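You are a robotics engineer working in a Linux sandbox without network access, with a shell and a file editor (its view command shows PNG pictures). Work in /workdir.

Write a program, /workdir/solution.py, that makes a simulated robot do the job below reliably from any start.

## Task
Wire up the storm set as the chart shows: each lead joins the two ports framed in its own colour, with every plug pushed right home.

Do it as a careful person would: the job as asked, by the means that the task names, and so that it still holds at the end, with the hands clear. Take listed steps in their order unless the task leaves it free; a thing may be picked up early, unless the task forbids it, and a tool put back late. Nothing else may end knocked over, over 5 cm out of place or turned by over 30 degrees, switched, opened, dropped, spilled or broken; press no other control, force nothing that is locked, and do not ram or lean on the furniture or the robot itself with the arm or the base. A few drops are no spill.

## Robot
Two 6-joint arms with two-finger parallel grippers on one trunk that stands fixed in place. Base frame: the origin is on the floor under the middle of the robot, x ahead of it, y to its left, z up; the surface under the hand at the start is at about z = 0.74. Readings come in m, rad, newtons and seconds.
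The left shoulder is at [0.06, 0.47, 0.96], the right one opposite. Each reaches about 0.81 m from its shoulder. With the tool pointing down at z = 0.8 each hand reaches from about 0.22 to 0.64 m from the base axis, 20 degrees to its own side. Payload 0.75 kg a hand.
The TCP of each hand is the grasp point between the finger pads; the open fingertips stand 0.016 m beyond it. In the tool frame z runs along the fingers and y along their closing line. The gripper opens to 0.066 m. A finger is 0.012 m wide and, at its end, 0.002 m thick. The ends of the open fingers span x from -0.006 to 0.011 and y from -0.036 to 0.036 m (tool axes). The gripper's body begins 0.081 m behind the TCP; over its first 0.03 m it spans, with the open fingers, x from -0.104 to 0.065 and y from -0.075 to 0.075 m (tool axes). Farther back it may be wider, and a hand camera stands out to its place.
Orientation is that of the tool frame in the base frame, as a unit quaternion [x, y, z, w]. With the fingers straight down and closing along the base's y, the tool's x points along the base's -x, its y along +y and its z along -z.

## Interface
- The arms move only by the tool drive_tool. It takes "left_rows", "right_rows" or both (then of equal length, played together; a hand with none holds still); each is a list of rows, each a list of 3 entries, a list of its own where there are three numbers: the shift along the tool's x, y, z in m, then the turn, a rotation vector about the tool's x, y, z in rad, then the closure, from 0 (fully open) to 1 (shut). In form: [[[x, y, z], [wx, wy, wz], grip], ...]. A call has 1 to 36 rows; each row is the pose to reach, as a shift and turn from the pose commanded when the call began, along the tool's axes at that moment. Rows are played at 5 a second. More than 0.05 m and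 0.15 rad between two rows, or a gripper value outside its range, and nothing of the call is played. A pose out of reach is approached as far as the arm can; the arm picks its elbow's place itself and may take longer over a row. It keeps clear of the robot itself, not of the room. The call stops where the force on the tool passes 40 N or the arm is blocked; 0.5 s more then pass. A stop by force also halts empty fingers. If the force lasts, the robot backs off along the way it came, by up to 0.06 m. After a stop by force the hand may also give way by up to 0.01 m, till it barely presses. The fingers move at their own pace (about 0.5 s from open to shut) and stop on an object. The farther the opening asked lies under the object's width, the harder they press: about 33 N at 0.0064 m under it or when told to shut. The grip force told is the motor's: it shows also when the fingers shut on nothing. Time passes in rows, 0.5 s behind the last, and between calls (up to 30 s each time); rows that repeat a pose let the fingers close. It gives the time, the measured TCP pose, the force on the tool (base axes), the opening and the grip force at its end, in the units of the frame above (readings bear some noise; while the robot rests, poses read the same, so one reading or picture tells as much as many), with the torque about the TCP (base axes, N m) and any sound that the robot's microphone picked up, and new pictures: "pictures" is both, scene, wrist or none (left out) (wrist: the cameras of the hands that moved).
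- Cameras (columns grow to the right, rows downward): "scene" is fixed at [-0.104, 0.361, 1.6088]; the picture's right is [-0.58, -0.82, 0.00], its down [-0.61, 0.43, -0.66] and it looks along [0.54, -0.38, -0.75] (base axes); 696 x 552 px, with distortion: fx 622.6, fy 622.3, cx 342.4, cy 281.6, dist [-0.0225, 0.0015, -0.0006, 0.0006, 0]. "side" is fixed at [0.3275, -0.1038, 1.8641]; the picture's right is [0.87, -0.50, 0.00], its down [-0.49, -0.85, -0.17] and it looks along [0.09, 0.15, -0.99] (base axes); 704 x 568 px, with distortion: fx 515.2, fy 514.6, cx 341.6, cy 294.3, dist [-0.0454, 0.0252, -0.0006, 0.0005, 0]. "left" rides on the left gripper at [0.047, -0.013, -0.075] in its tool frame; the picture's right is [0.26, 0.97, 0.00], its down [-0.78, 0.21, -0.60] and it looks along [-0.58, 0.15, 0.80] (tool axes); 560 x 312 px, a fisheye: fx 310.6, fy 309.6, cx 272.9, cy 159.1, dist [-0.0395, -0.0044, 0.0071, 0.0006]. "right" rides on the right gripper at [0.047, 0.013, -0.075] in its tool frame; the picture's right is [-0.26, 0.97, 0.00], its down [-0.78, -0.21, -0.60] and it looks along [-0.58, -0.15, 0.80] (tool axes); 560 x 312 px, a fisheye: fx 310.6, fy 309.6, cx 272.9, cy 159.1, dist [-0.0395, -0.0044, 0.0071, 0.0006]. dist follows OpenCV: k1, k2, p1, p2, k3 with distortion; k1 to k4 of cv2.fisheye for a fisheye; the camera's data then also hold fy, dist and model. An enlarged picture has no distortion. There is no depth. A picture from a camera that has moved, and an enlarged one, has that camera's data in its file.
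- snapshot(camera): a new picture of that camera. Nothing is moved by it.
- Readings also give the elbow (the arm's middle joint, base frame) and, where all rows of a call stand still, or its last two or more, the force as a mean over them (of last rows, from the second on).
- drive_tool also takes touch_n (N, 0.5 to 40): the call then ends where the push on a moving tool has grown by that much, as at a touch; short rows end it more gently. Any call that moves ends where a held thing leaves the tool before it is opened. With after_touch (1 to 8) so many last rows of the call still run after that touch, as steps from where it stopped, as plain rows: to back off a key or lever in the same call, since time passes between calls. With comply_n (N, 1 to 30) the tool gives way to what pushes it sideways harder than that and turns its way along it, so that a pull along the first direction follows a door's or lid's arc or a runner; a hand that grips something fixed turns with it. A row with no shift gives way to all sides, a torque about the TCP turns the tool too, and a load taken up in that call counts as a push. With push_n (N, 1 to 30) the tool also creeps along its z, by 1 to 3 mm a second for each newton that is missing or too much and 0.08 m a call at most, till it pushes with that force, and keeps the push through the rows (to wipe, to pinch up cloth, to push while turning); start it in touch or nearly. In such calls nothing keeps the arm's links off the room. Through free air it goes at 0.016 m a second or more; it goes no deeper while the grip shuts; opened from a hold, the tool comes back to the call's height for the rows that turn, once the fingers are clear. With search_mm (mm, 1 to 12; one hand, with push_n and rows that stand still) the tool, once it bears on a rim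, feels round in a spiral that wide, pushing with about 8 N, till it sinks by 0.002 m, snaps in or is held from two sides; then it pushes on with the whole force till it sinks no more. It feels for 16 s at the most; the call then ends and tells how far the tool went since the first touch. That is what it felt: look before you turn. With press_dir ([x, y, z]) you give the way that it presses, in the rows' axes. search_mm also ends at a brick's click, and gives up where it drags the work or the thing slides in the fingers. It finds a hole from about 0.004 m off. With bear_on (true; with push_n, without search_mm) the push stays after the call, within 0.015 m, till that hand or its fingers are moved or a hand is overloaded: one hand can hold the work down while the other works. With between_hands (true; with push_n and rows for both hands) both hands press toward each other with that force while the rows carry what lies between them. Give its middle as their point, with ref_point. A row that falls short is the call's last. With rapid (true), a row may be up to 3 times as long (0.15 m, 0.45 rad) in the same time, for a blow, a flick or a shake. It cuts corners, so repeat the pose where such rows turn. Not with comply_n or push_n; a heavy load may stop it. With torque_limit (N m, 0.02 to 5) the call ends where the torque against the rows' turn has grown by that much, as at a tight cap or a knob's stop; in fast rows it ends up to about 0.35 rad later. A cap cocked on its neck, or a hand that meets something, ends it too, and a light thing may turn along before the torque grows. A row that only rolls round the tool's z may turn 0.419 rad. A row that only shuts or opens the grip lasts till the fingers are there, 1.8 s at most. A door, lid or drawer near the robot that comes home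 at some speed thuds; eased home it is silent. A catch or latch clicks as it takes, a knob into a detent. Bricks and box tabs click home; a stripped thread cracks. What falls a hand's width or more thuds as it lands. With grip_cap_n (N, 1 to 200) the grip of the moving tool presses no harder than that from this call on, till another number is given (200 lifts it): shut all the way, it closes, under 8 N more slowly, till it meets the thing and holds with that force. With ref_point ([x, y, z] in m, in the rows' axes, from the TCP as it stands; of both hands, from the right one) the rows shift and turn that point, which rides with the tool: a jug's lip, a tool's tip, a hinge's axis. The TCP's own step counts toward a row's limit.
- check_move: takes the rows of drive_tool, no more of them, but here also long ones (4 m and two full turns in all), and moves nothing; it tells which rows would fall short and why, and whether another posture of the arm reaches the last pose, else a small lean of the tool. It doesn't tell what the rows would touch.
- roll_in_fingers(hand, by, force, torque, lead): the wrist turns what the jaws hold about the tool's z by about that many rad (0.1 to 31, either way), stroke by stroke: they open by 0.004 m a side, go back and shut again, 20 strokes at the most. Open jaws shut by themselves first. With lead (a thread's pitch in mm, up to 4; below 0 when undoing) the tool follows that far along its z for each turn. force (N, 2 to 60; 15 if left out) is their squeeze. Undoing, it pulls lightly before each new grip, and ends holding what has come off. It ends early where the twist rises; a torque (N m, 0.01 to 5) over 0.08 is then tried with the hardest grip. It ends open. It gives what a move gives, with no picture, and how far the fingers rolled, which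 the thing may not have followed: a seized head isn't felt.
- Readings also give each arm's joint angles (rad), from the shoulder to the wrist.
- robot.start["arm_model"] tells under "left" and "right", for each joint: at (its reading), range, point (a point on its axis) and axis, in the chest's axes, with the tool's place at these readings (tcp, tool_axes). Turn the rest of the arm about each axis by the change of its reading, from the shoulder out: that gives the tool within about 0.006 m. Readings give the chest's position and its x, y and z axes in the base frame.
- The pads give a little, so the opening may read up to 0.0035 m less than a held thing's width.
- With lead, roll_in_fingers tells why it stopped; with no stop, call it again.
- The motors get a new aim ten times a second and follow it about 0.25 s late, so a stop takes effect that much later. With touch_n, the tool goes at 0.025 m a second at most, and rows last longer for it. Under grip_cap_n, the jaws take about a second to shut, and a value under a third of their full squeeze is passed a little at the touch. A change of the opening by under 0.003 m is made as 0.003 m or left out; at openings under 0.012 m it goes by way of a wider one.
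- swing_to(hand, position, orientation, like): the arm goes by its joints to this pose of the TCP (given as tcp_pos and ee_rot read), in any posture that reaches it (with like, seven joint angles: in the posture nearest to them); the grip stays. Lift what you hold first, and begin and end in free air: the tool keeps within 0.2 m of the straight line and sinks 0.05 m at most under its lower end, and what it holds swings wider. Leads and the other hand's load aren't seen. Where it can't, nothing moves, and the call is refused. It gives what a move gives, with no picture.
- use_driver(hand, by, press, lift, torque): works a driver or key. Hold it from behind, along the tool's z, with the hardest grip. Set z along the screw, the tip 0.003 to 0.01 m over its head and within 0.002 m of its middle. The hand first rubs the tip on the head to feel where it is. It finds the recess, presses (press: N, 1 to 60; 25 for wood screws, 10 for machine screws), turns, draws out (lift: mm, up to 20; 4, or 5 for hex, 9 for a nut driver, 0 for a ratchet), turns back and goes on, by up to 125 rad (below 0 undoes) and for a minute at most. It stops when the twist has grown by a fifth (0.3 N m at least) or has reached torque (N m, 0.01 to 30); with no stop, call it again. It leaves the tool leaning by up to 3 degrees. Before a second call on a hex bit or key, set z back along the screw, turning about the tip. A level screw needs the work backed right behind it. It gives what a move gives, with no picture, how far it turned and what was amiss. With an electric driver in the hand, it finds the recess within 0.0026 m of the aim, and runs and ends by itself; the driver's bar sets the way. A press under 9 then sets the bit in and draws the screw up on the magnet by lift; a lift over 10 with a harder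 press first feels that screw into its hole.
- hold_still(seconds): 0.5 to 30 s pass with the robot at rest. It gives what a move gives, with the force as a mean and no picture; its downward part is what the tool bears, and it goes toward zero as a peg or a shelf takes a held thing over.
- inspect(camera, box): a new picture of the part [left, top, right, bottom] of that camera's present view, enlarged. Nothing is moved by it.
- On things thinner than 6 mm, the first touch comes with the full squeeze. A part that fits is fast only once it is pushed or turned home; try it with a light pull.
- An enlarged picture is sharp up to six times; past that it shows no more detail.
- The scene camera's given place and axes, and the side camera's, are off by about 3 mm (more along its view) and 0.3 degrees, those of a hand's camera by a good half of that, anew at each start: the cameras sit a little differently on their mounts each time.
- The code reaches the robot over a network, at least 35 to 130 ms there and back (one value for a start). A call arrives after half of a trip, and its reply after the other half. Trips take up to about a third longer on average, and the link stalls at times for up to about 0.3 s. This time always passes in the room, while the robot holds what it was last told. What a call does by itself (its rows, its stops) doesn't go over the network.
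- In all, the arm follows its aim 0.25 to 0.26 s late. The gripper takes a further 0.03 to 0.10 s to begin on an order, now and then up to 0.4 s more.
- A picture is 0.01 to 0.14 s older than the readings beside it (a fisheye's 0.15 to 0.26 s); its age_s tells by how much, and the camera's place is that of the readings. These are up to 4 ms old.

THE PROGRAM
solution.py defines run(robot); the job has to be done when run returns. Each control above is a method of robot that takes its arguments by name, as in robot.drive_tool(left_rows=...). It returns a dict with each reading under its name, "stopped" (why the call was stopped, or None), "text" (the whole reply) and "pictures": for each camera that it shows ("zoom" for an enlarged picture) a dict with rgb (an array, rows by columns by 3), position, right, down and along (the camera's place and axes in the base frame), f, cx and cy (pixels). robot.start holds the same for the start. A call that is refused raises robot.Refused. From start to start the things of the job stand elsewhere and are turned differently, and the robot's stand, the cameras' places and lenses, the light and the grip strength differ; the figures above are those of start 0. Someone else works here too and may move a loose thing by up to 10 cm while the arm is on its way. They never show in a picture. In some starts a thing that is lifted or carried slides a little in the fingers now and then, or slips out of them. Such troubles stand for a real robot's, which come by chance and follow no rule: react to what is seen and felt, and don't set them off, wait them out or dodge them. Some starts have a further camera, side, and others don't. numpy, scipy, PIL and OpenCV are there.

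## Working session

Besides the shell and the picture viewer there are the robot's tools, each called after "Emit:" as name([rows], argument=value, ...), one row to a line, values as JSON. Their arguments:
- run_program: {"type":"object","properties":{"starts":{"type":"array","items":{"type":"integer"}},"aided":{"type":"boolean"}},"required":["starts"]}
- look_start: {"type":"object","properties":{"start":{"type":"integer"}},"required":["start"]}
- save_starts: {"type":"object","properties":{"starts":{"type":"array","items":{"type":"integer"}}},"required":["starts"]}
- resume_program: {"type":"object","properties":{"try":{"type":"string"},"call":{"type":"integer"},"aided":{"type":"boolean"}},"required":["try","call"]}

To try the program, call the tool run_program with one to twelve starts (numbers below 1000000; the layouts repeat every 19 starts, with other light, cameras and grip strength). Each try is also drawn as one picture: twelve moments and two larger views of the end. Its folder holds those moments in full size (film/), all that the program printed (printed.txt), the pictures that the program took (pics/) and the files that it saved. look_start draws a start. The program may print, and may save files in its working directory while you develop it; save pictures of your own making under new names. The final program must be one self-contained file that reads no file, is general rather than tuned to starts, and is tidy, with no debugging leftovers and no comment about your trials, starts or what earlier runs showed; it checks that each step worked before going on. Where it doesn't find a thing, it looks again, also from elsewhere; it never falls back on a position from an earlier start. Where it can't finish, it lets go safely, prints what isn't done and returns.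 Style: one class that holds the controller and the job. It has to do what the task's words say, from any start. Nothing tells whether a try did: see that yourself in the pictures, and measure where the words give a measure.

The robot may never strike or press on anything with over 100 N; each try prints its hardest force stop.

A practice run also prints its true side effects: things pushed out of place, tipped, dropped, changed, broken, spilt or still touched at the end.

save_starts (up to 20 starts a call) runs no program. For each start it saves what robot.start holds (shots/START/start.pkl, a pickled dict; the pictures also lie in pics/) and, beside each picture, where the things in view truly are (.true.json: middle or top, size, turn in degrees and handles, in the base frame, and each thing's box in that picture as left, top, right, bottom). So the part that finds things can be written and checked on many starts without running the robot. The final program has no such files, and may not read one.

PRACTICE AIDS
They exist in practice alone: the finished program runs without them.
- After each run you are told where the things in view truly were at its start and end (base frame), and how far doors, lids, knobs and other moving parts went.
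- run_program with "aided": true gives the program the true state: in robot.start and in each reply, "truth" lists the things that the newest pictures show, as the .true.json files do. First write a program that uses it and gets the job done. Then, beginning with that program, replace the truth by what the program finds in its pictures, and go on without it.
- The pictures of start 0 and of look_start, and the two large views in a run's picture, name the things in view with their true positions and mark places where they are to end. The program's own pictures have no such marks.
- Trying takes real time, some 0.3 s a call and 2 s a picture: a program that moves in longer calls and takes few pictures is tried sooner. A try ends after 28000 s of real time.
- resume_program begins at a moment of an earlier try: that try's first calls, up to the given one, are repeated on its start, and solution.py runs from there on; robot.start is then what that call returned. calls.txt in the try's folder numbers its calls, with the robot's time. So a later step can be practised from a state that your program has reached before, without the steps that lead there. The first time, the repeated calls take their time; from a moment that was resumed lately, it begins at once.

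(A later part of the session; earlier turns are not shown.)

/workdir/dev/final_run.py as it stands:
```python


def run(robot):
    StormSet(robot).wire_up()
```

View /workdir/v/show.png

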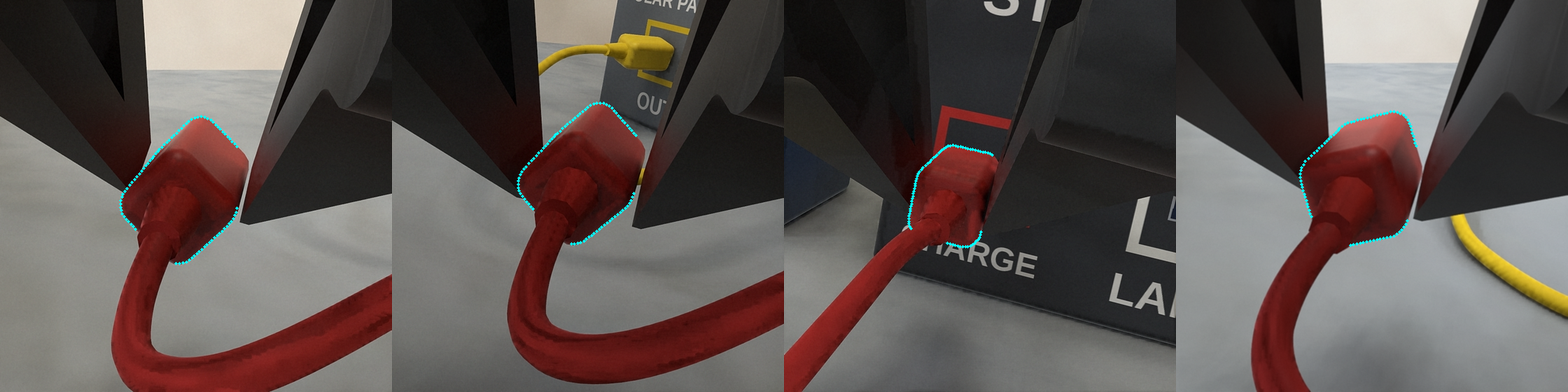

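```bash
cd /workdir; ls; ls src dev; cat final.sh; wc -l src/*.py; diff -r src src_022
```

```text
build.sh
dev
final.sh
pics
runs
shots
solution.py
solution_018.py
solution_022.py
src
src_012
src_013
src_014
src_016b
src_018
src_022
start0
v
dev:
__pycache__
a1.py
a2.py
a3.py
a4.py
a5.py
a6.py
a7.py
a8.py
a9.py
b1.py
b2.py
b3.py
b4.py
b5.py
b6.py
b7.py
base.py
c1.py
c10.py
c2.py
c3.py
c4.py
c5.py
c6.py
c7.py
c8.py
c9.py
cam.py
ctl.py
d1.py
d2.py
d3.py
d4.py
d5.py
d6.py
d7.py
d8.py
fin.py
final_run.py
frames.py
harness.py
head.py
hist.py
kin.py
maps.py
mock.py
mont.py
off.py
pics.py
replay.py
run_survey.py
show.py
sil.py
spring.py
sum.py
t1.py
t2.py
t3.py
t4.py
t5.py
t6.py
t7.py
t8.py
t9.py
track.py
truth.py

src:
a_geometry.py
b_vision.py
c_plugs.py
d_arms.py
e_survey.py
f_planning.py
g_handling.py
h_job.py
#!/bin/sh
cd /workdir && cat src/*.py dev/final_run.py > solution.py && wc -l solution.py
  194 src/a_geometry.py
  271 src/b_vision.py
  107 src/c_plugs.py
  209 src/d_arms.py
  243 src/e_survey.py
  222 src/f_planning.py
  245 src/g_handling.py
  138 src/h_job.py
 1629 total
diff -r src/a_geometry.py src_022/a_geometry.py
29c29
< FULL_OPENING, PAD_GIVE = 0.066, 0.001
---
> FULL_OPENING = 0.066
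39d38
< CORNER_EXTRA = 2 * (np.sqrt(2) - 1) * (BODY_HALF["round"][1] - BODY_ROUNDING)
diff -r src/b_vision.py src_022/b_vision.py
141,144c141,142
< def body_outline(view, kind, position, axes, held, roll, count=120):
<     """The silhouette of a plug's body, rolled in its axes, less what its boot and the fingers hide: x moves it."""
<     body = BODY_POINTS[kind] @ about_x(roll).T
< 
---
> def body_outline(view, kind, position, axes, held, count=120):
>     """The silhouette of a plug's body, less what its boot and the fingers hide: x moves the body."""
147c145
<         corners = project(view, body @ R.T + p)
---
>         corners = project(view, BODY_POINTS[kind] @ R.T + p)
153c151
<         points = np.array([np.interp(stations, way, column) for column in body[hull].T]).T
---
>         points = np.array([np.interp(stations, way, column) for column in BODY_POINTS[kind][hull].T]).T
161c159
<             free &= (points[:, 1] * towards[1] < body[:, 1].max() - 0.002) | (points[:, 0] * towards[0] > 0.009)
---
>             free &= (points[:, 1] * towards[1] < BODY_HALF[kind][1] - 0.002) | (points[:, 0] * towards[0] > 0.009)
diff -r src/c_plugs.py src_022/c_plugs.py
57c57
< def fit_plug(view, plug, spread, span, trials=(), held=False, roll=0.0):
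---
> def fit_plug(view, plug, spread, span, trials=(), held=False):
60c60
<     make = body_outline(view, plug.kind, plug.p, plug.R, held, roll)
---
>     make = body_outline(view, plug.kind, plug.p, plug.R, held)
diff -r src/e_survey.py src_022/e_survey.py
189,193d188
<     def table_in(self, view):
<         arm = self.arms[view.hand]
<         labels = label_table(view, self.grid, finger_mask(view, moved(*arm.mount, arm.errors[6:])))
<         return np.where(self.distance_to_devices(self.grid) < 0, OTHER, labels)
< 
196c191,193
<         labels = self.table_in(view)
---
>         arm = self.arms[view.hand]
>         labels = label_table(view, self.grid, finger_mask(view, moved(*arm.mount, arm.errors[6:])))
>         labels[self.distance_to_devices(self.grid) < 0] = OTHER
diff -r src/f_planning.py src_022/f_planning.py
221c221
<                     plans.append(Record(cost=cost, stretch=stretch, grasp=grasp, shift=shift, spot=spot))
---
>                     plans.append(Record(cost=cost, grasp=grasp, shift=shift, spot=spot))
diff -r src/g_handling.py src_022/g_handling.py
17,33d16
<     def look_at_cord(self, hand, stretch):
<         """A stretch of cord as it lies before the open fingers. From afar, one that arches up is seen out of place."""
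<         labels = self.table_in(self.look(hand, stretch.p, 0.05))
<         along, across, _ = ((self.grid[labels == COLOURS.index(stretch.colour)] - stretch.p) @ stretch.R).T
<         across = across[(abs(along) < 0.006) & (abs(across) < 0.03)]
<         if len(across) < 8:
<             raise RuntimeError(f"the {stretch.colour} cord is not where it was seen")
<         nearest = across[abs(across - min(across, key=abs)) < 0.008]
<         return altered(stretch, p=stretch.p + nearest.mean() * stretch.R[:, 1])
< 
<     def aim_anew(self, grasp, seen, plug):
<         """The same kind of grasp on a thing as it has been seen from close by, if there is still room for it."""
<         grasp = self.grasp(grasp.hand, seen, *grasp.style)
<         if self.clearance(*grasp.pose, grasp.opening, plug) < -0.005 or self.strain(grasp.hand, *grasp.pose) == np.inf:
<             raise RuntimeError(f"the {plug.colour} lead has moved out of reach")
<         return grasp
< 
50c33,35
<         grasp = self.aim_anew(grasp, self.look_closely(hand, plug), plug)
---
>         grasp = self.grasp(hand, self.look_closely(hand, plug), *grasp.style)
>         if self.clearance(*grasp.pose, grasp.opening, plug) < -0.005 or self.strain(hand, *grasp.pose) == np.inf:
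>             raise RuntimeError(f"the {plug.colour} plug has moved out of reach")
61,68d45
<     def extra_width(self, hand):
<         """How much farther apart the fingers are than on the sides of the plug that they hold."""
<         return self.grip_width(hand) + PAD_GIVE - 2 * BODY_HALF[self.arms[hand].load.plug.kind][1]
< 
<     def by_corners(self, hand):
<         """Whether a round plug is held across its body's corners, which does no harm as it goes in at any roll."""
<         return self.arms[hand].load.plug.kind == "round" and 0.0008 < self.extra_width(hand) < CORNER_EXTRA + 0.0004
< 
70c47
<         """Lift the gripped plug; tells whether it lies between the fingers fit to go in, with nothing else."""
---
>         """Lift the gripped plug; tells whether it lies squarely between the fingers, with nothing else."""
74c51
<         extra = 0 if self.by_corners(hand) else self.extra_width(hand)
---
>         extra = self.grip_width(hand) + 0.001 - 2 * BODY_HALF[load.plug.kind][1]
93,94c70
<         seen = max((fit_plug(view, expected, [0.005, 0.0005, 0.005, 0.02, 0.3, 0.012], 0.004, trials, True, roll)
<                     for roll in np.radians(range(-40, 46, 10) if self.by_corners(hand) else [0])), key=quality)
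---
>         seen = fit_plug(view, expected, [0.005, 0.0005, 0.005, 0.02, 0.3, 0.012], 0.004, trials, held=True)
129,131c105,106
<         grasp = self.aim_anew(plan.grasp, self.look_at_cord(hand, plan.stretch), plan.stretch)
<         self.close_on(grasp)
<         position, axes = grasp.pose
---
>         self.close_on(plan.grasp)
>         position, axes = plan.grasp.pose
```

```bash
cd /workdir; cat src/a_geometry.py src/b_vision.py
```

```text
"""Wire up the storm set: plug every lead into the two ports framed in its colour.

The hand cameras find the ports' frames, which also serve to calibrate both arms. Each
plug is then found on the table, fetched to a free spot if it can't be taken where it
lies, steered into its port by sight and pushed until it snaps home.
"""
from functools import lru_cache
from itertools import product
from types import SimpleNamespace as Record

import cv2
import numpy as np
from scipy.optimize import least_squares
from scipy.spatial.transform import Rotation

COLOURS = ("yellow", "red", "white", "blue", "green")
SIDES = {"left": 1, "right": -1}
X, Y, Z = np.eye(3)

# The robot (m, rad, N).
SHOULDER = np.array([0.06, 0.47, 0.96])
UPPER_ARM, UPPER_ARM_BEND = np.hypot(0.05955, 0.3), np.arctan2(0.05955, 0.3)
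FOREARM, HAND_LENGTH = 0.3, 0.2
JOINT_LOW = np.array([-2.9, -1.7, 0.55, -2.9, 0.25, -2.9])
JOINT_HIGH = np.array([2.9, 1.17, 3.0, 2.9, 2.1, 2.9])
JOINT_STIFFNESS = np.array([43, 265, 227, 78, 37, 10.4])
JOINT_COMFORT = np.array([0.2, 0.2, 0.4, 0.3, 0.35, 0.3])
STAND_FRONT, STAND_TOP = 0.175, 0.84
FULL_OPENING, PAD_GIVE = 0.066, 0.001
FINGER_EDGE = np.array([[-0.0148, 0.0034, -0.025], [-0.0014, 0, 0.016], [0.009, 0, 0.016], [0.0132, 0.0093, -0.005]])

# The storm set (m). A plug's x axis runs to its tip, a port's into its device.
TABLE_HEIGHT = 0.74
PORT_HEIGHT = 0.04
FRAME_HALF, FRAME_BAR = np.array([0.016, 0.015]), 0.003
BODY_HALF = {"round": np.array([0.014, 0.007, 0.007]), "flat": np.array([0.014, 0.009, 0.007]),
             "cord": np.array([0.01, 0.006, 0.004])}
BODY_ROUNDING = 0.0032
CORNER_EXTRA = 2 * (np.sqrt(2) - 1) * (BODY_HALF["round"][1] - BODY_ROUNDING)
TIP_LENGTH = {"round": 0.010, "flat": 0.009}
BOOT_END, STIFF_END, NECK_WIDTH = 0.024, 0.055, 0.006
DEVICE_OVERHANG, DEVICE_HEIGHT = 0.05, 0.19

# The way of working (m, degrees).
PLUGGING_TILTS = (45, 42, 48)
ROLL_LIMITS = {"round": 24, "flat": 18, "cord": 24, "neck": 42}
JAW_ROOM = 0.009
LOOK_BACK = 0.045
HOME_WITHIN = 0.001
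MOST_TRIES = 14


# ---------------------------------------------------------------- geometry

def altered(record, **changes):
    return Record(**{**vars(record), **changes})


def about_x(angle):
    c, s = np.cos(angle), np.sin(angle)
    return np.array([[1, 0, 0], [0, c, -s], [0, s, c]])


def about_y(angle):
    c, s = np.cos(angle), np.sin(angle)
    return np.array([[c, 0, s], [0, 1, 0], [-s, 0, c]])


def about_z(angle):
    c, s = np.cos(angle), np.sin(angle)
    return np.array([[c, -s, 0], [s, c, 0], [0, 0, 1]])


def turn(vector):
    return cv2.Rodrigues(np.array(vector, float))[0]


def turn_between(start, end):
    """The rotation vector from one set of axes to another, in the first one's axes."""
    return Rotation.from_matrix(start.T @ end).as_rotvec()


def length(vectors):
    return np.linalg.norm(vectors, axis=-1)


def hand_axes(yaw, tilt, roll=0.0):
    """Tool axes with the fingers leaning towards `yaw` by `tilt`, rolled about that heading."""
    return about_z(yaw) @ about_x(roll) @ about_y(np.pi - tilt)


def heading(axes):
    return np.arctan2(axes[1, 0], axes[0, 0])


def moved(position, axes, x):
    """A pose shifted and turned along its own axes."""
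    return position + axes @ x[:3], axes @ turn(x[3:6])


def drawn_back(position, axes, way):
    return position - way * axes[:, 2], axes


def behind(plug, way):
    return plug.p - way * plug.R[:, 0]


def hand_pose(position, axes, grip):
    """Where the TCP is when a plug that lies in the fingers as `grip` tells has this pose."""
    tool = axes @ grip.R.T
    return position - tool @ grip.p, tool


def distance_to_segment(points, start, end):
    span = end - start
    along = np.clip((points - start) @ span / max(span @ span, 1e-12), 0, 1)
    return length(points - start - np.multiply.outer(along, span))


def distance_to_stand(points):
    return np.maximum(points[:, 0] - STAND_FRONT, points[:, 2] - STAND_TOP)


def forward(side, q):
    """TCP position and axes of an arm at the joint angles q."""
    waist = about_z(-side * q[0])
    forearm = waist @ about_y(q[1] + q[2])
    axes = forearm @ about_z(-side * q[3]) @ about_y(q[4]) @ about_z(-side * q[5])
    elbow = SHOULDER * [1, side, 1] + UPPER_ARM * waist @ about_y(q[1] + UPPER_ARM_BEND)[:, 2]
    return elbow + FOREARM * forearm[:, 2] + HAND_LENGTH * axes[:, 2], axes


def inverse(side, position, axes):
    """Joint angles for a TCP pose, elbow up; out of reach, the elbow comes out straight."""
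    wrist = position - HAND_LENGTH * axes[:, 2] - SHOULDER * [1, side, 1]
    waist = np.arctan2(wrist[1], wrist[0])
    cosine = (wrist @ wrist - UPPER_ARM ** 2 - FOREARM ** 2) / (2 * UPPER_ARM * FOREARM)
    bend = np.arccos(np.clip(cosine, -1, 1))
    upper = (np.arctan2(np.hypot(wrist[0], wrist[1]), wrist[2])
             - np.arctan2(FOREARM * np.sin(bend), UPPER_ARM + FOREARM * np.cos(bend)))
    rest = (about_z(waist) @ about_y(upper + bend)).T @ axes
    return np.array([-side * waist, upper - UPPER_ARM_BEND, bend + UPPER_ARM_BEND,
                     -side * np.arctan2(rest[1, 2], rest[0, 2]), np.arccos(np.clip(rest[2, 2], -1, 1)),
                     -side * np.arctan2(rest[2, 1], -rest[2, 0])])


def jacobian(side, q, joints=6):
    """How the TCP's position changes with each of the first joints."""
    here = forward(side, q)[0]
    return np.array([forward(side, q + 1e-6 * step)[0] - here for step in np.eye(6)[:joints]]).T / 1e-6


def joint_lag(side, q):
    """How far each joint sags from its command, and how far friction holds it back."""
    pointing = about_z(side * q[0]) @ forward(side, q)[1][:, 2]
    load = np.array([1, np.sin(q[1] + UPPER_ARM_BEND), np.sin(q[1] + q[2]), pointing[0]])
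    sag = [0, load @ [-2.5, 13.6, 18.9, -3.8], load @ [-3.0, 2.8, 7.3, 6.4], 2, 1, -1]
    friction = [4.2, load @ [6.3, 9.6, 7.2, 5.3], load @ [3.8, 1.7, 4.1, 0.1], 4, 4.4, 3.4]
    return np.array(sag) / 1000, np.array(friction) / 1000


def finger_edges(opening):
    """The corners of both fingertips as a hand's camera sees them, in the tool frame."""
    edge = FINGER_EDGE + [0, opening / 2, 0]
    return np.array([edge, edge * [1, -1, 1]])


@lru_cache
def hand_points(opening):
    """Points on the outside of the hand, in the tool frame."""
    depth = np.r_[np.arange(0.016, -0.03, -0.004), -0.04, -0.05]
    levels = [-0.05, -0.03, 0.0, 0.016]
    edges = [np.interp(depth, levels, x) for x in ([-0.028, -0.021, -0.007, -0.0014], [0.027, 0.019, 0.012, 0.009])]
    thickness = np.interp(depth, levels, [0.029, 0.025, 0.009, 0.002])
    fingers = [np.c_[x, opening / 2 + part * thickness, depth] for x in edges for part in (0.2, 1)]
    rail = [[x, y, z] for x, z in ((-0.02, -0.075), (0.016, -0.075), (-0.03, -0.1), (0.026, -0.1))
            for y in (0.025, 0.05, 0.075)]
    camera = [[x, y, z] for x, z in ((0.055, -0.071), (0.065, -0.083)) for y in (0.008, 0.026)]
    block = [[-0.102, 0.023, -0.095], [-0.111, 0.023, -0.119], [-0.075, 0.023, -0.138]]
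    wrist = [[x, 0.035, z] for x in (-0.035, 0.035) for z in (-0.15, -0.23)]
    half = np.vstack(fingers + [rail, camera, block, wrist])
    return np.vstack([half, half * [1, -1, 1]])


def rounded_box(half):
    """Points on the surface of a plug's body."""
    a, b = np.meshgrid(*[np.linspace(0, np.pi / 2, 6)] * 2)
    octant = np.stack([np.cos(a) * np.cos(b), np.sin(a) * np.cos(b), np.sin(b)], -1).reshape(-1, 3)
    corner = half - BODY_ROUNDING + BODY_ROUNDING * np.unique(octant.round(9), axis=0)
    return np.vstack([corner * [i, j, k] for i in (-1, 1) for j in (-1, 1) for k in (-1, 1)])


BODY_POINTS = {kind: rounded_box(half) for kind, half in BODY_HALF.items()}


# ---------------------------------------------------------------- pictures

def camera_pose(picture):
    u, _, vt = np.linalg.svd(np.array([picture["right"], picture["down"], picture["along"]], float).T)
    return np.array(picture["position"], float), u @ vt


def project(view, points):
    local = (np.asarray(points) - view.p) @ view.R
    return view.f * local[..., :2] / np.maximum(local[..., 2:], 1e-4) + view.c


def rays(view, pixels):
    return np.c_[(pixels - view.c) / view.f, np.ones(len(pixels))] @ view.R.T


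def pixels_per_metre(view, point):
    return view.f / ((point - view.p) @ view.R[:, 2])


def inside(view, pixels, border=3):
    return ((pixels > border) & (pixels < np.array(view.rgb.shape[1::-1]) - 1 - border)).all(-1)


def sample(image, pixels):
    return cv2.remap(image, pixels.astype(np.float32), None, cv2.INTER_LINEAR, borderMode=cv2.BORDER_REPLICATE)


def blur(image, sigma):
    return cv2.GaussianBlur(image, (0, 0), sigma)


def colour_strength(rgb, colour):
    r, g, b = np.moveaxis(rgb.astype(np.float32), -1, 0)
    if colour == "yellow":
        return np.minimum(r, g) - b
    if colour == "red":
        return r - np.maximum(g, b)
    if colour == "green":
        return g - np.maximum(r, 0.8 * b)
    if colour == "blue":
        return b - 0.7 * r - 0.3 * g
    return np.minimum(np.minimum(r, g), b)


def colour_name(rgb):
    r, g, b = rgb
    if min(rgb) > 0.68 * max(rgb):
        return "white"
    if b >= max(r, g):
        return "blue"
    return "red" if g < 0.62 * r else "yellow" if g < 1.15 * r else "green"


# ---------------------------------------------------------------- fitting outlines to edges

def fall_across(image, outline, pixels, reach):
    """How much the image falls across an outline; `pixels` has a column for each trial place."""
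    step = outline.normals[:, None] * reach
    fall = sample(image, pixels - step) - sample(image, pixels + step)
    return fall if outline.hue is None else (fall * outline.hue[:, None]).sum(-1)


def best_shift(image, outline, x, span, width, enough):
    """The shift in pixels that lays an outline best on the image's edges, and their mean contrast."""
    steps = np.linspace(-span, span, 2 * int(np.ceil(span / width)) + 1)
    shifts = np.stack(np.meshgrid(steps, steps), -1).reshape(-1, 2)
    fall = fall_across(image, outline, outline.pixels(x)[:, None] + shifts, width)
    contrast = np.tanh(fall / enough).mean(0)
    return shifts[contrast.argmax()], contrast.max()


def nearest_edges(image, outline, pixels, reach):
    """Where the image falls most steeply across each point of an outline, and how steeply."""
    steps = np.arange(-reach - 0.5, reach + 0.51, 0.5)
    places = pixels[:, None] + outline.normals[:, None] * steps[:, None]
    along = outline.normals[:, None, ::-1] * [-1, 1]
    fall = sum(fall_across(image, outline, places + k * along, 0.75) for k in (-1, 0, 1)) / 3
    peak = fall.argmax(1)
    index, row = np.clip(peak, 1, len(steps) - 2), np.arange(len(pixels))
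    before, at, after = (fall[row, index + k] for k in (-1, 0, 1))
    offset = steps[index] + 0.5 * np.clip(0.5 * (before - after) / np.minimum(before - 2 * at + after, -1e-6), -1, 1)
    return pixels + outline.normals * offset[:, None], at * (peak == index)


def fit_outline(view, image, make_outline, start, expected, spread, reaches):
    """Fit the parameters of an outline to the image's edges, given what is expected of them."""
    x, spread = np.array(start, float), np.array(spread, float)
    for reach in reaches:
        outline = make_outline(x)
        pixels = outline.pixels(x)
        edges, strength = nearest_edges(image, outline, pixels, max(reach, 2))
        strength = strength / outline.strength
        usable = inside(view, pixels) & (strength > max(0.3 * np.percentile(strength, 80), 1e-6))
        if usable.sum() < 12:
            return None
        for _ in range(3):
            pixels = outline.pixels(x)
            miss = ((edges - pixels) * outline.normals).sum(1)
            slopes = np.array([((outline.pixels(x + 1e-3 * step) - pixels) * outline.normals).sum(1)
                               for step in np.diag(spread)]).T / 1e-3
            noise = max(0.2, 1.5 * np.median(abs(miss[usable])))
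            weight = usable / (1 + (miss / noise / 2) ** 2) ** 2 / noise ** 2 * min(1, 100 / usable.sum())
            x = x + spread * np.linalg.solve(slopes.T @ (slopes * weight[:, None]) + np.eye(len(x)),
                                             slopes.T @ (weight * miss) - (x - expected) / spread)
    return Record(x=x, noise=noise, share=np.mean(usable & (abs(miss) < max(1.0, reaches[-1] / 2))))


def flat_outline(view, position, axes, points, normals, hue=None, strength=1.0):
    """The outline of marks on a device's face: x moves the face and, if given, widens the marks."""
    def pixels(x, shift=0.0):
        p, R = moved(position, axes, x)
        return project(view, (points + normals * sum(x[6:]) + shift) @ R.T + p)

    def make(x):
        along = pixels(x, 1e-4 * np.cross(normals, X)) - pixels(x)
        across = along[:, ::-1] * [-1, 1] / length(along)[:, None]
        across *= np.sign(((pixels(x, 1e-4 * normals) - pixels(x)) * across).sum(1))[:, None]
        return Record(pixels=pixels, normals=across, hue=hue, strength=strength)
    return make


def finger_outline(view, mount):
    """The silhouette of the fingertips: x moves the camera on its mount."""
    def sides(x):
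        p, R = moved(*mount, x)
        corners = project(Record(p=p, R=R, f=view.f, c=view.c), finger_edges(view.opening))
        return np.linspace(corners[:, :-1], corners[:, 1:], 20)[2:-2]

    def make(x):
        points = sides(x)
        normals = (points[-1] - points[0])[..., ::-1] * [1, -1]
        outward = ((points[0] - points.mean((0, 2))[:, None]) * normals).sum(-1)
        normals = np.broadcast_to(normals * (np.sign(outward) / length(normals))[..., None], points.shape)
        return Record(pixels=lambda x: sides(x).reshape(-1, 2), normals=normals.reshape(-1, 2), hue=None, strength=1.0)
    return make


def body_outline(view, kind, position, axes, held, roll, count=120):
    """The silhouette of a plug's body, rolled in its axes, less what its boot and the fingers hide: x moves it."""
    body = BODY_POINTS[kind] @ about_x(roll).T

    def make(x):
        p, R = moved(position, axes, x)
        corners = project(view, body @ R.T + p)
        hull = cv2.convexHull(corners.astype(np.float32), returnPoints=False)[:, 0]
        hull = np.r_[hull, hull[0]]
        sides = np.diff(corners[hull], axis=0)
        way = np.r_[0, np.cumsum(length(sides))]
        stations = (np.arange(count) + 0.5) / count * way[-1]
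        points = np.array([np.interp(stations, way, column) for column in body[hull].T]).T
        normals = sides[np.searchsorted(way, stations) - 1][:, ::-1] * [1, -1]
        around = project(view, points @ R.T + p)
        normals *= (np.sign(((around - corners.mean(0)) * normals).sum(1)) / length(normals))[:, None]
        boot = project(view, p - np.outer([BODY_HALF[kind][0], BOOT_END + 0.004], R[:, 0]))
        free = distance_to_segment(around, *boot) > 0.0038 * pixels_per_metre(view, p)
        if held:
            towards = np.sign((view.p - p) @ R)
            free &= (points[:, 1] * towards[1] < body[:, 1].max() - 0.002) | (points[:, 0] * towards[0] > 0.009)

        def pixels(x):
            p, R = moved(position, axes, x)
            return project(view, points[free] @ R.T + p)
        return Record(pixels=pixels, normals=normals[free], hue=None, strength=1.0)
    return make


# ---------------------------------------------------------------- ports

def frame_edges():
    points, normals = [], []
    for half, outward in ((FRAME_HALF, 1), (FRAME_HALF - FRAME_BAR, -1)):
        for side in np.array([[1, 0], [0, 1], [-1, 0], [0, -1]]):
            for along in np.linspace(-0.011, 0.011, 14):
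                points.append(np.r_[0, side * half + side[::-1] * along])
                normals.append(np.r_[0, side * outward])
    return np.array(points), np.array(normals, float)


FRAME_POINTS, FRAME_NORMALS = frame_edges()
FRAME_CORNERS = np.array([[0, i * FRAME_HALF[0], j * FRAME_HALF[1]] for i in (-1, 1) for j in (-1, 1)])


def hollow_quads(image, levels):
    """The corners of four-sided rings that stand out at any of these levels."""
    quads = []
    for level in levels:
        contours, tree = cv2.findContours((image > level).astype(np.uint8), cv2.RETR_CCOMP, cv2.CHAIN_APPROX_NONE)
        for hole, (*_, parent) in zip(contours, tree[0] if contours else []):
            if parent < 0 or len(hole) < 40:
                continue
            ring = contours[parent]
            area = cv2.contourArea(ring)
            quad = cv2.approxPolyDP(ring, 0.04 * cv2.arcLength(ring, True), True)[:, 0]
            if (len(quad) == 4 and 0.4 < cv2.contourArea(hole) / area < 0.85 and cv2.contourArea(quad) > 0.85 * area
                    and all(length(other - quad[0]).min() > 6 for other in quads)):
                quads.append(quad.astype(float))
    return quads


def find_frames(view):
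    """The coloured frames of the ports in a picture, each with its pose."""
    frames = []
    for colour in COLOURS:
        image = blur(colour_strength(view.rgb, colour), 0.8)
        for quad in hollow_quads(image, range(40, 220, 22) if colour == "white" else (10, 16, 24, 35, 50, 70, 95)):
            sight = rays(view, quad)
            if (sight[:, 0] < 0.1).any():
                continue
            sight /= sight[:, :1]
            size = np.sqrt(cv2.contourArea(sight[:, 1:].astype(np.float32)))
            guess = view.p + sight.mean(0) * FRAME_HALF.sum() / size
            if abs(guess[2] - TABLE_HEIGHT - PORT_HEIGHT) > 0.06:
                continue
            scale = pixels_per_metre(view, guess)
            fit = fit_outline(view, image, flat_outline(view, guess, np.eye(3), FRAME_POINTS, FRAME_NORMALS),
                              np.zeros(7), np.zeros(7), [0.03] * 3 + [0.15] * 3 + [0.0005],
                              scale * np.array([0.003, 0.002, 0.0012, 0.001, 0.0006]))
            if fit is None or fit.share < 0.8 or abs(fit.x[6]) > 0.0007 or length(fit.x[3:6]) > 0.3:
                continue
            p, R = moved(guess, np.eye(3), fit.x)
            bars = project(view, (FRAME_POINTS - FRAME_NORMALS * FRAME_BAR / 2) @ R.T + p)
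            if (colour_name(np.median(sample(view.rgb, bars[None])[0], 0)) == colour
                    and all(length(p - other.p) > 0.02 for other in frames)):
                frames.append(Record(colour=colour, p=p, R=R, corners=project(view, FRAME_CORNERS @ R.T + p)))
    return frames


def port_kind(view, frame):
    """Whether the bright rim inside a frame is round or flat."""
    angles = np.linspace(0, 2 * np.pi, 40)
    rims = {"round": 0.0036 * np.c_[0 * angles, np.cos(angles), np.sin(angles)],
            "flat": np.array([[0, y, z] for y in (-0.0069, 0.0069) for z in np.linspace(-0.003, 0.003, 10)])}
    image = blur(colour_strength(view.rgb, "white"), 1.0)
    return max(rims, key=lambda kind: np.median(sample(image, project(view, rims[kind] @ frame.R.T + frame.p)[None])))


def learn_face(view, frame, pitch=0.0002):
    """The edges of all that is printed round a port: frame, rim and lettering."""
    z, y = np.meshgrid(np.arange(-0.033, 0.034, pitch), np.arange(-0.03, 0.03, pitch), indexing="ij")
    pixels = project(view, np.stack([0 * y, y, z], -1) @ frame.R.T + frame.p)
    image = blur(sample(np.sqrt(view.rgb.astype(np.float32)), pixels), 1.0)
    along_y, along_z = cv2.Sobel(image, -1, 1, 0) / 8, cv2.Sobel(image, -1, 0, 1) / 8
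    angle = 0.5 * np.arctan2(2 * (along_y * along_z).sum(-1), (along_y ** 2 - along_z ** 2).sum(-1))
    normal = np.stack([np.cos(angle), np.sin(angle)], -1)
    rise = along_y * normal[..., :1] + along_z * normal[..., 1:]
    strength = length(rise)
    grid = np.stack(np.indices(strength.shape)[::-1], -1)
    before, after = sample(strength, grid - normal), sample(strength, grid + normal)
    edge = ((strength > np.maximum(before, 0.35)) & (strength >= after) & inside(view, pixels, 10)
            & ((abs(y) < FRAME_HALF[0] + 0.0025) | (abs(z) > FRAME_HALF[1] + 0.003)))
    edge = tuple(index[::max(1, edge.sum() // 1200)] for index in np.nonzero(edge))
    shift = 0.5 * (before - after)[edge] / np.minimum((before - 2 * strength + after)[edge], -1e-6)
    normals = np.c_[0 * shift, normal[edge]]
    return Record(points=np.c_[0 * shift, y[edge], z[edge]] + normals * shift[:, None] * pitch, normals=normals,
                  hue=-rise[edge] / strength[edge][:, None], strength=strength[edge])


def track_port(view, port):
    """A port as a picture shows it, from whatever of its surroundings is not hidden."""
    image = blur(np.sqrt(view.rgb.astype(np.float32)), 0.8)
    face, scale = port.face, pixels_per_metre(view, port.p)
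    make = flat_outline(view, port.p, port.R, face.points, face.normals, face.hue, face.strength)
    shift, _ = best_shift(image, make(np.zeros(6)), np.zeros(6), 0.008 * scale, 0.0003 * scale, 1.5)
    start = np.r_[port.R.T @ view.R[:, :2] @ shift / scale, 0, 0, 0]
    fit = fit_outline(view, image, make, start, np.zeros(6), [0.001, 0.002, 0.002] + [0.004] * 3,
                      scale * np.array([0.0008, 0.0006, 0.0004]))
    p, R = moved(port.p, port.R, fit.x if fit and fit.share > 0.12 else np.zeros(6))
    return altered(port, p=p, R=R)
```

```bash
cd /workdir; cat src/c_plugs.py src/d_arms.py
```

```text
# ---------------------------------------------------------------- plugs

UNSEEN, BARE, OTHER = -1, len(COLOURS), len(COLOURS) + 1
MAP_PITCH = 0.0015


def finger_mask(view, mount):
    """The pixels that the fingers fill."""
    mask = np.zeros(view.rgb.shape[:2], np.uint8)
    for a, b, c, d in project(Record(p=mount[0], R=mount[1], f=view.f, c=view.c), finger_edges(view.opening)):
        cv2.fillConvexPoly(mask, np.array([b + 12 * (a - b), b, c, c + 12 * (d - c)], np.int32), 1)
    return cv2.dilate(mask, np.ones((15, 15), np.uint8))


def label_table(view, grid, hidden):
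    """What a picture shows at each point of a grid on the table: a lead's colour, bare table or other."""
    pixels = project(view, grid)
    seen = inside(view, pixels) & (sample(hidden, pixels) == 0)
    if seen.sum() < 1000:
        return np.full(seen.shape, UNSEEN)
    rgb = sample(view.rgb, pixels) + np.float32(1)
    greys = rgb[seen & (rgb.min(-1) > 0.7 * rgb.max(-1)) & (rgb.min(-1) > 60)]
    rgb /= np.median(greys, 0) if len(greys) else 150
    r, g, b = np.moveaxis(rgb, -1, 0)
    brightness, grey = rgb.mean(-1), rgb.min(-1) > 0.82 * rgb.max(-1)
    bare = seen & grey & (brightness > 0.6)
    for _ in range(2):
        weight = bare.astype(np.float32)
        around = blur(brightness * weight, 0.014 / MAP_PITCH) / (blur(weight, 0.014 / MAP_PITCH) + 1e-6)
        white = grey & (brightness > 1.1 * around) & (brightness > 0.85)
        bare &= ~white
    masks = {"yellow": (b < 0.62 * g) & (g > 0.72 * r) & (g < 1.1 * r), "red": np.maximum(g, b) < 0.58 * r,
             "white": white, "blue": (r < 0.68 * b) & (g < 0.9 * b), "green": (r < 0.72 * g) & (b < 0.85 * g)}
    return np.select([~seen] + [masks[colour] for colour in COLOURS] + [bare], [UNSEEN, *range(BARE + 1)], OTHER)


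def lead_mask(labels, colour):
    """The cells of a map that a lead fills, including those where another cord crosses it."""
    own = (labels == COLOURS.index(colour)).astype(np.uint8)
    narrow, wide = (cv2.morphologyEx(own, cv2.MORPH_CLOSE, np.ones((size, size))) for size in (3, 7))
    return np.where(labels == BARE, narrow, wide)


def map_cells(grid, points):
    cells = np.rint((points[..., :2] - grid[0, 0, :2]) / MAP_PITCH).astype(int)
    return tuple(np.moveaxis(np.clip(cells, 0, np.array(grid.shape[:2]) - 1), -1, 0))


@lru_cache
def patch(back, front, right, left):
    """Points all over a level rectangle."""
    return np.array([[x, y, 0] for x in np.arange(back, front, 0.003) for y in np.arange(right, left, 0.003)])


def fit_plug(view, plug, spread, span, trials=(), held=False, roll=0.0):
    """A plug as a picture shows it, from the best of some trial moves and of shifts within `span`."""
    image, scale = blur(colour_strength(view.rgb, plug.colour), 0.8), pixels_per_metre(view, plug.p)
    make = body_outline(view, plug.kind, plug.p, plug.R, held, roll)
    trials = [np.zeros(6), *np.array(trials, float)]
    shifts, contrasts = zip(*[best_shift(image, make(x), x, span * scale, 0.001 * scale, 25) for x in trials])
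    best = np.argmax(contrasts)
    start = trials[best] + np.r_[plug.R.T @ view.R[:, :2] @ shifts[best] / scale, 0, 0, 0]
    fit = fit_outline(view, image, make, start, np.zeros(6), spread, scale * np.geomspace(0.002, 0.0006, 5))
    if fit is None or fit.share < 0.5:
        return None
    p, R = moved(plug.p, plug.R, fit.x)
    return altered(plug, p=p, R=R, quality=fit.share - fit.noise / scale / 0.001)


def quality(fit):
    return fit.quality if fit else 0.0


def shows_colour(view, plug):
    """Whether a picture has a plug's colour on a good part of where its body would be."""
    pixels = sample(view.rgb, project(view, plug.p + patch(-0.012, 0.006, -0.004, 0.005) @ plug.R.T)[None])[0]
    return np.mean([colour_name(rgb) == plug.colour and max(rgb) > 60 for rgb in pixels.astype(float)]) > 0.4


def find_plugs(view, grid, labels):
    """The plugs that lie in a picture, given its map of the table. A plug points away from its cord."""
    fan = np.array([[[-way, (way - 0.014) * aside, 0] for aside in np.linspace(-0.9, 0.9, 21)]
                    for way in np.linspace(0.018, 0.042, 9)])
    plugs = []
    for colour in COLOURS:
        mask = lead_mask(labels, colour)
        thick = cv2.distanceTransform(mask, cv2.DIST_L2, 5) * MAP_PITCH > 0.0055
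        _, _, sizes, centres = cv2.connectedComponentsWithStats(thick.astype(np.uint8))
        for area, (column, row) in zip(sizes[1:, cv2.CC_STAT_AREA] * MAP_PITCH ** 2, centres[1:]):
            if not 10e-6 < area < 800e-6:
                continue
            fits = []
            for kind, axes in (("round", np.eye(3)), ("flat", np.eye(3)), ("flat", about_x(np.pi / 2))):
                upright = np.r_[0, 0, 0, axes[2]]
                spread = np.r_[abs(axes.T @ [0.004, 0.004, 0.0015]), 0.03, 0.03, 0.03] + 3 * upright
                guess = Record(colour=colour, kind=kind, p=grid[round(row), round(column)], R=axes)
                fits.append(fit_plug(view, guess, spread, 0.003, np.outer(np.linspace(-1.5, 1.5, 14), upright)))
            plug = max(fits, key=quality)
            if quality(plug) < 0.4:
                continue
            both_ways = [about_z(heading(plug.R) + half) for half in (0, np.pi)]
            cords = [mask[map_cells(grid, plug.p + fan @ R.T)].any(1).mean() for R in both_ways]
            if np.ptp(cords) > 0.2:
                plugs.append(altered(plug, R=both_ways[np.argmax(cords)], flatness=quality(fits[1]) - quality(fits[0])))
    return sorted(plugs, key=quality, reverse=True)


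class StormSet:
    """The controller of both arms and the job that they do."""

    def __init__(self, robot):
        self.robot = robot
        self.reading = robot.start
        self.arms = {}
        for hand, side in SIDES.items():
            p, R = self.read_pose(hand)
            picture = robot.start["pictures"][hand]
            camera_p, camera_R = camera_pose(picture)
            self.arms[hand] = Record(side=side, command=(p, R), adrift=True, opening=FULL_OPENING, lens=picture,
                                     mount=(R.T @ (camera_p - p), R.T @ camera_R), errors=np.zeros(12),
                                     mount_error=np.zeros(6), bias=np.zeros(6), load=None)
        self.row = None
        self.table = TABLE_HEIGHT
        self.ports = []
        self.sightings = []
        self.plugs = []
        self.spans = {}
        self.grid = self.labels = None
        self.sounds = []
        self.idle_sweeps = 0

    # ------------------------------------------------------------ moving the arms

    def read_pose(self, hand):
        return (np.array(self.reading[hand + "_tcp_pos"], float),
                Rotation.from_quat(self.reading[hand + "_ee_rot"]).as_matrix())

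    def joints(self, hand):
        """An arm's joint angles, with the calibrated errors of their readings taken out."""
        arm = self.arms[hand]
        return inverse(arm.side, *self.read_pose(hand)) + arm.errors[:6]

    def pose(self, hand):
        return forward(SIDES[hand], self.joints(hand))

    def grip_width(self, hand):
        return self.reading[hand + "_gripper_width"]

    def take_in(self, reply, hands):
        """Note what a move gave. After one that ended early, the hands' commands are only roughly known."""
        self.reading = reply
        self.sounds += [sound for sound in ("snap", "pop") if sound in str(reply.get("heard"))]
        if reply["stopped"] or "out of reach" in reply["text"]:
            for hand in hands:
                self.arms[hand].command, self.arms[hand].adrift = self.read_pose(hand), True
            raise RuntimeError(reply["stopped"] or "a pose was out of reach")

    def swing(self, hand, position, axes):
        """Go to a pose in free air, which also makes sure of what the arm is commanded to."""
        arm = self.arms[hand]
        q = inverse(arm.side, position, axes) - arm.errors[:6]
        p, R = forward(arm.side, q)
        self.take_in(self.robot.swing_to(hand=hand, position=p.tolist(), like=np.insert(q, 2, 0).tolist(),
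                                         orientation=Rotation.from_matrix(R).as_quat().tolist()), [hand])
        arm.command, arm.adrift = (p, R), False

    def play(self, commands, hold=0):
        """Send each hand through its commanded poses, and rest at the last for `hold` rows."""
        count = max(map(len, commands.values())) + hold
        for first in range(0, count, 36):
            rows = {}
            for hand, poses in commands.items():
                arm = self.arms[hand]
                part = [poses[min(i, len(poses) - 1)] for i in range(first, min(first + 36, count))]
                here, axes = arm.command
                rows[hand + "_rows"] = [[(axes.T @ (p - here)).tolist(), turn_between(axes, R).tolist(),
                                         1 - arm.opening / FULL_OPENING] for p, R in part]
            self.take_in(self.robot.drive_tool(**rows), commands)
            for hand, poses in commands.items():
                self.arms[hand].command = poses[min(first + 35, len(poses) - 1)]

    def commands_for(self, hand, path, force=None):
        """The poses to command so that the soft joints really follow a path, pushing with a force."""
        arm = self.arms[hand]
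        before, last = self.joints(hand), inverse(arm.side, *arm.command)
        poses = [arm.command]
        for q in path:
            sag, friction = joint_lag(arm.side, q)
            aim = q - arm.errors[:6] - arm.bias - sag + friction * np.clip((q - before) * len(path) / 0.002, -1, 1)
            if force is not None:
                aim += jacobian(arm.side, q).T @ force / JOINT_STIFFNESS
            for parts in range(1, 100):
                steps = [forward(arm.side, between) for between in np.linspace(last, aim, parts + 1)[1:]]
                if all(length(b[0] - a[0]) < 0.049 and length(turn_between(a[1], b[1])) < 0.147
                       for a, b in zip(poses[-1:] + steps, steps)):
                    break
            poses += steps
            before, last = q, aim
        return poses[1:]

    def follow(self, paths, hold=0, force=None):
        """Follow joint paths; in free air, what is left over corrects the next command."""
        starts = {hand: self.joints(hand) for hand in paths}
        self.play({hand: self.commands_for(hand, path, force) for hand, path in paths.items()}, hold)
        if force is None:
            for hand, path in paths.items():
                arm, q = self.arms[hand], self.joints(hand)
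                arm.bias = np.clip(arm.bias + 0.5 * (q - path[-1]) * (abs(q - starts[hand]) > 0.004), -0.008, 0.008)

    def move(self, hand, position, axes, pace=0.02, hold=0, force=None):
        """Move the TCP in a straight line, by `pace` a row at most."""
        here, now = self.pose(hand)
        spin = turn_between(now, axes)
        count = int(max(length(position - here) / pace, length(spin) / 0.08)) + 1
        path = [inverse(SIDES[hand], here + (position - here) * share, now @ turn(spin * share))
                for share in np.arange(1, count + 1) / count]
        self.follow({hand: path}, hold, force)

    def set_fingers(self, hand, opening):
        self.arms[hand].opening = opening
        self.play({hand: [self.arms[hand].command]}, hold=1)

    def route(self, hand, position, axes):
        """A joint path to a pose that keeps the TCP near the straight line and the hand in free air."""
        arm = self.arms[hand]
        shape = hand_points(round(max(arm.opening, self.grip_width(hand)), 3))
        ends = [self.joints(hand), inverse(arm.side, position, axes)]
        poses = [forward(arm.side, q) for q in ends]

        def gaps(p, R):
            points = shape @ R.T + p
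            return np.min([self.distance_to_row(points), points[:, 2] - self.table, distance_to_stand(points)], axis=1)

        at_ends, path = [gaps(*pose) for pose in poses], [ends[0]]
        for share in np.linspace(0, 1, 25)[1:-1]:
            wanted = np.min([[0.02, 0.06, 0.02], at_ends[0] + 0.2 * share, at_ends[1] + 0.2 * (1 - share)], axis=0)
            on_line = poses[0][0] + (poses[1][0] - poses[0][0]) * share
            q = ends[0] + (ends[1] - ends[0]) * share
            for _ in range(5):
                p, R = forward(arm.side, q)
                back, up, _ = np.maximum(wanted - gaps(on_line, R), 0)
                aim = on_line - back * X + up * Z
                off = max(wanted[2] - gaps(aim, R)[2], 0)
                aim += off * Z + np.clip(gaps(aim, R)[0] - wanted[0], 0, off) * X
                slopes = jacobian(arm.side, q, 3)
                q[:3] += np.linalg.solve(slopes.T @ slopes + 1e-3 * np.eye(3), slopes.T @ (aim - p))
                q[:3] = np.clip(q[:3], JOINT_LOW[:3], JOINT_HIGH[:3])
            path.append(q)
        path = np.array(path + [ends[1]])
        poses = [forward(arm.side, q) for q in path]
        rows = np.r_[0, np.cumsum([max(length(b[0] - a[0]) / 0.036, length(turn_between(a[1], b[1])) / 0.125,
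                                       abs(step).max() / 0.18, 1e-6)
                                   for a, b, step in zip(poses, poses[1:], np.diff(path, axis=0))])]
        stations = np.linspace(0, rows[-1], int(rows[-1]) + 2)[1:]
        return np.array([np.interp(stations, rows, joint) for joint in path.T]).T

    def is_at(self, hand, position, axes):
        p, R = self.pose(hand)
        return length(p - position) < 0.009 and length(turn_between(R, axes)) < 0.06

    def travel(self, goals):
        """Take each hand through free air to its goal, and check that it got there."""
        self.follow({hand: self.route(hand, *goal) for hand, goal in goals.items()}, hold=2)
        for hand, (position, axes) in goals.items():
            if self.arms[hand].adrift or not self.is_at(hand, position, axes):
                self.arms[hand].adrift = True
                self.swing(hand, position + 0.012 * Z, axes)
                self.move(hand, position, axes, hold=2)
            if not self.is_at(hand, position, axes):
                raise RuntimeError("an arm did not get where it was sent")

    def bring(self, hand, position, axes):
        """Travel with one hand while the other one gets out of its way."""
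        goals = {other: self.parked(other) for other in SIDES
                 if length(self.pose(other)[0] - self.parked(other)[0]) > 0.05}
        self.travel({**goals, hand: (position, axes)})

    # ------------------------------------------------------------ where a hand can be

    def distance_to_row(self, points):
        return (self.row.p - points) @ self.row.R[:, 0]

    def distance_to_devices(self, points):
        places = [port.p[1] for port in self.ports]
        beside = np.maximum(points[..., 1] - max(places), min(places) - points[..., 1]) - DEVICE_OVERHANG
        return np.max([self.distance_to_row(points), beside, points[..., 2] - self.table - DEVICE_HEIGHT], axis=0)

    def clearance(self, position, axes, opening, but=None):
        """The least room between a hand and the devices, the robot's stand, the table and other plugs."""
        shape = hand_points(round(opening, 3))
        points = shape @ axes.T + position
        gaps = [self.distance_to_devices(points), distance_to_stand(points),
                points[shape[:, 2] < -0.045, 2] - self.table - 0.006]
        for plug in self.located() + [self.seated(port) for port in self.ports if port.filled]:
            if length(plug.p - position) < 0.2 and (but is None or length(plug.p - but.p) > 0.012):
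                rear = behind(plug, 0.035 if plug.anchored else 0.02)
                gaps.append(distance_to_segment(points, rear, behind(plug, -0.014)) - BODY_HALF[plug.kind][1])
        return min(gap.min() for gap in gaps)

    def strain(self, hand, position, axes):
        """How near a pose brings an arm to its limits: 0 is at ease, infinite is beyond them."""
        arm = self.arms[hand]
        q = inverse(arm.side, position, axes) - arm.errors[:6]
        room = np.minimum(q - JOINT_LOW, JOINT_HIGH - q) / JOINT_COMFORT
        if room.min() > 0:
            p, R = forward(arm.side, q)
            room = np.r_[room, (distance_to_stand(hand_points(0.03) @ R.T + p).min() - 0.003) / 0.012]
        return np.inf if room.min() <= 0 else np.sum(np.clip(1 - room, 0, 1) ** 2)

    def twist(self, hand, start, end):
        """How far the hand turns on its way between two poses, beyond the shortest turn."""
        path = np.linspace(inverse(SIDES[hand], *start), inverse(SIDES[hand], *end), 7)
        axes = [forward(SIDES[hand], q)[1] for q in path]
        return sum(length(turn_between(*pair)) for pair in zip(axes, axes[1:])) - length(turn_between(start[1], end[1]))
```

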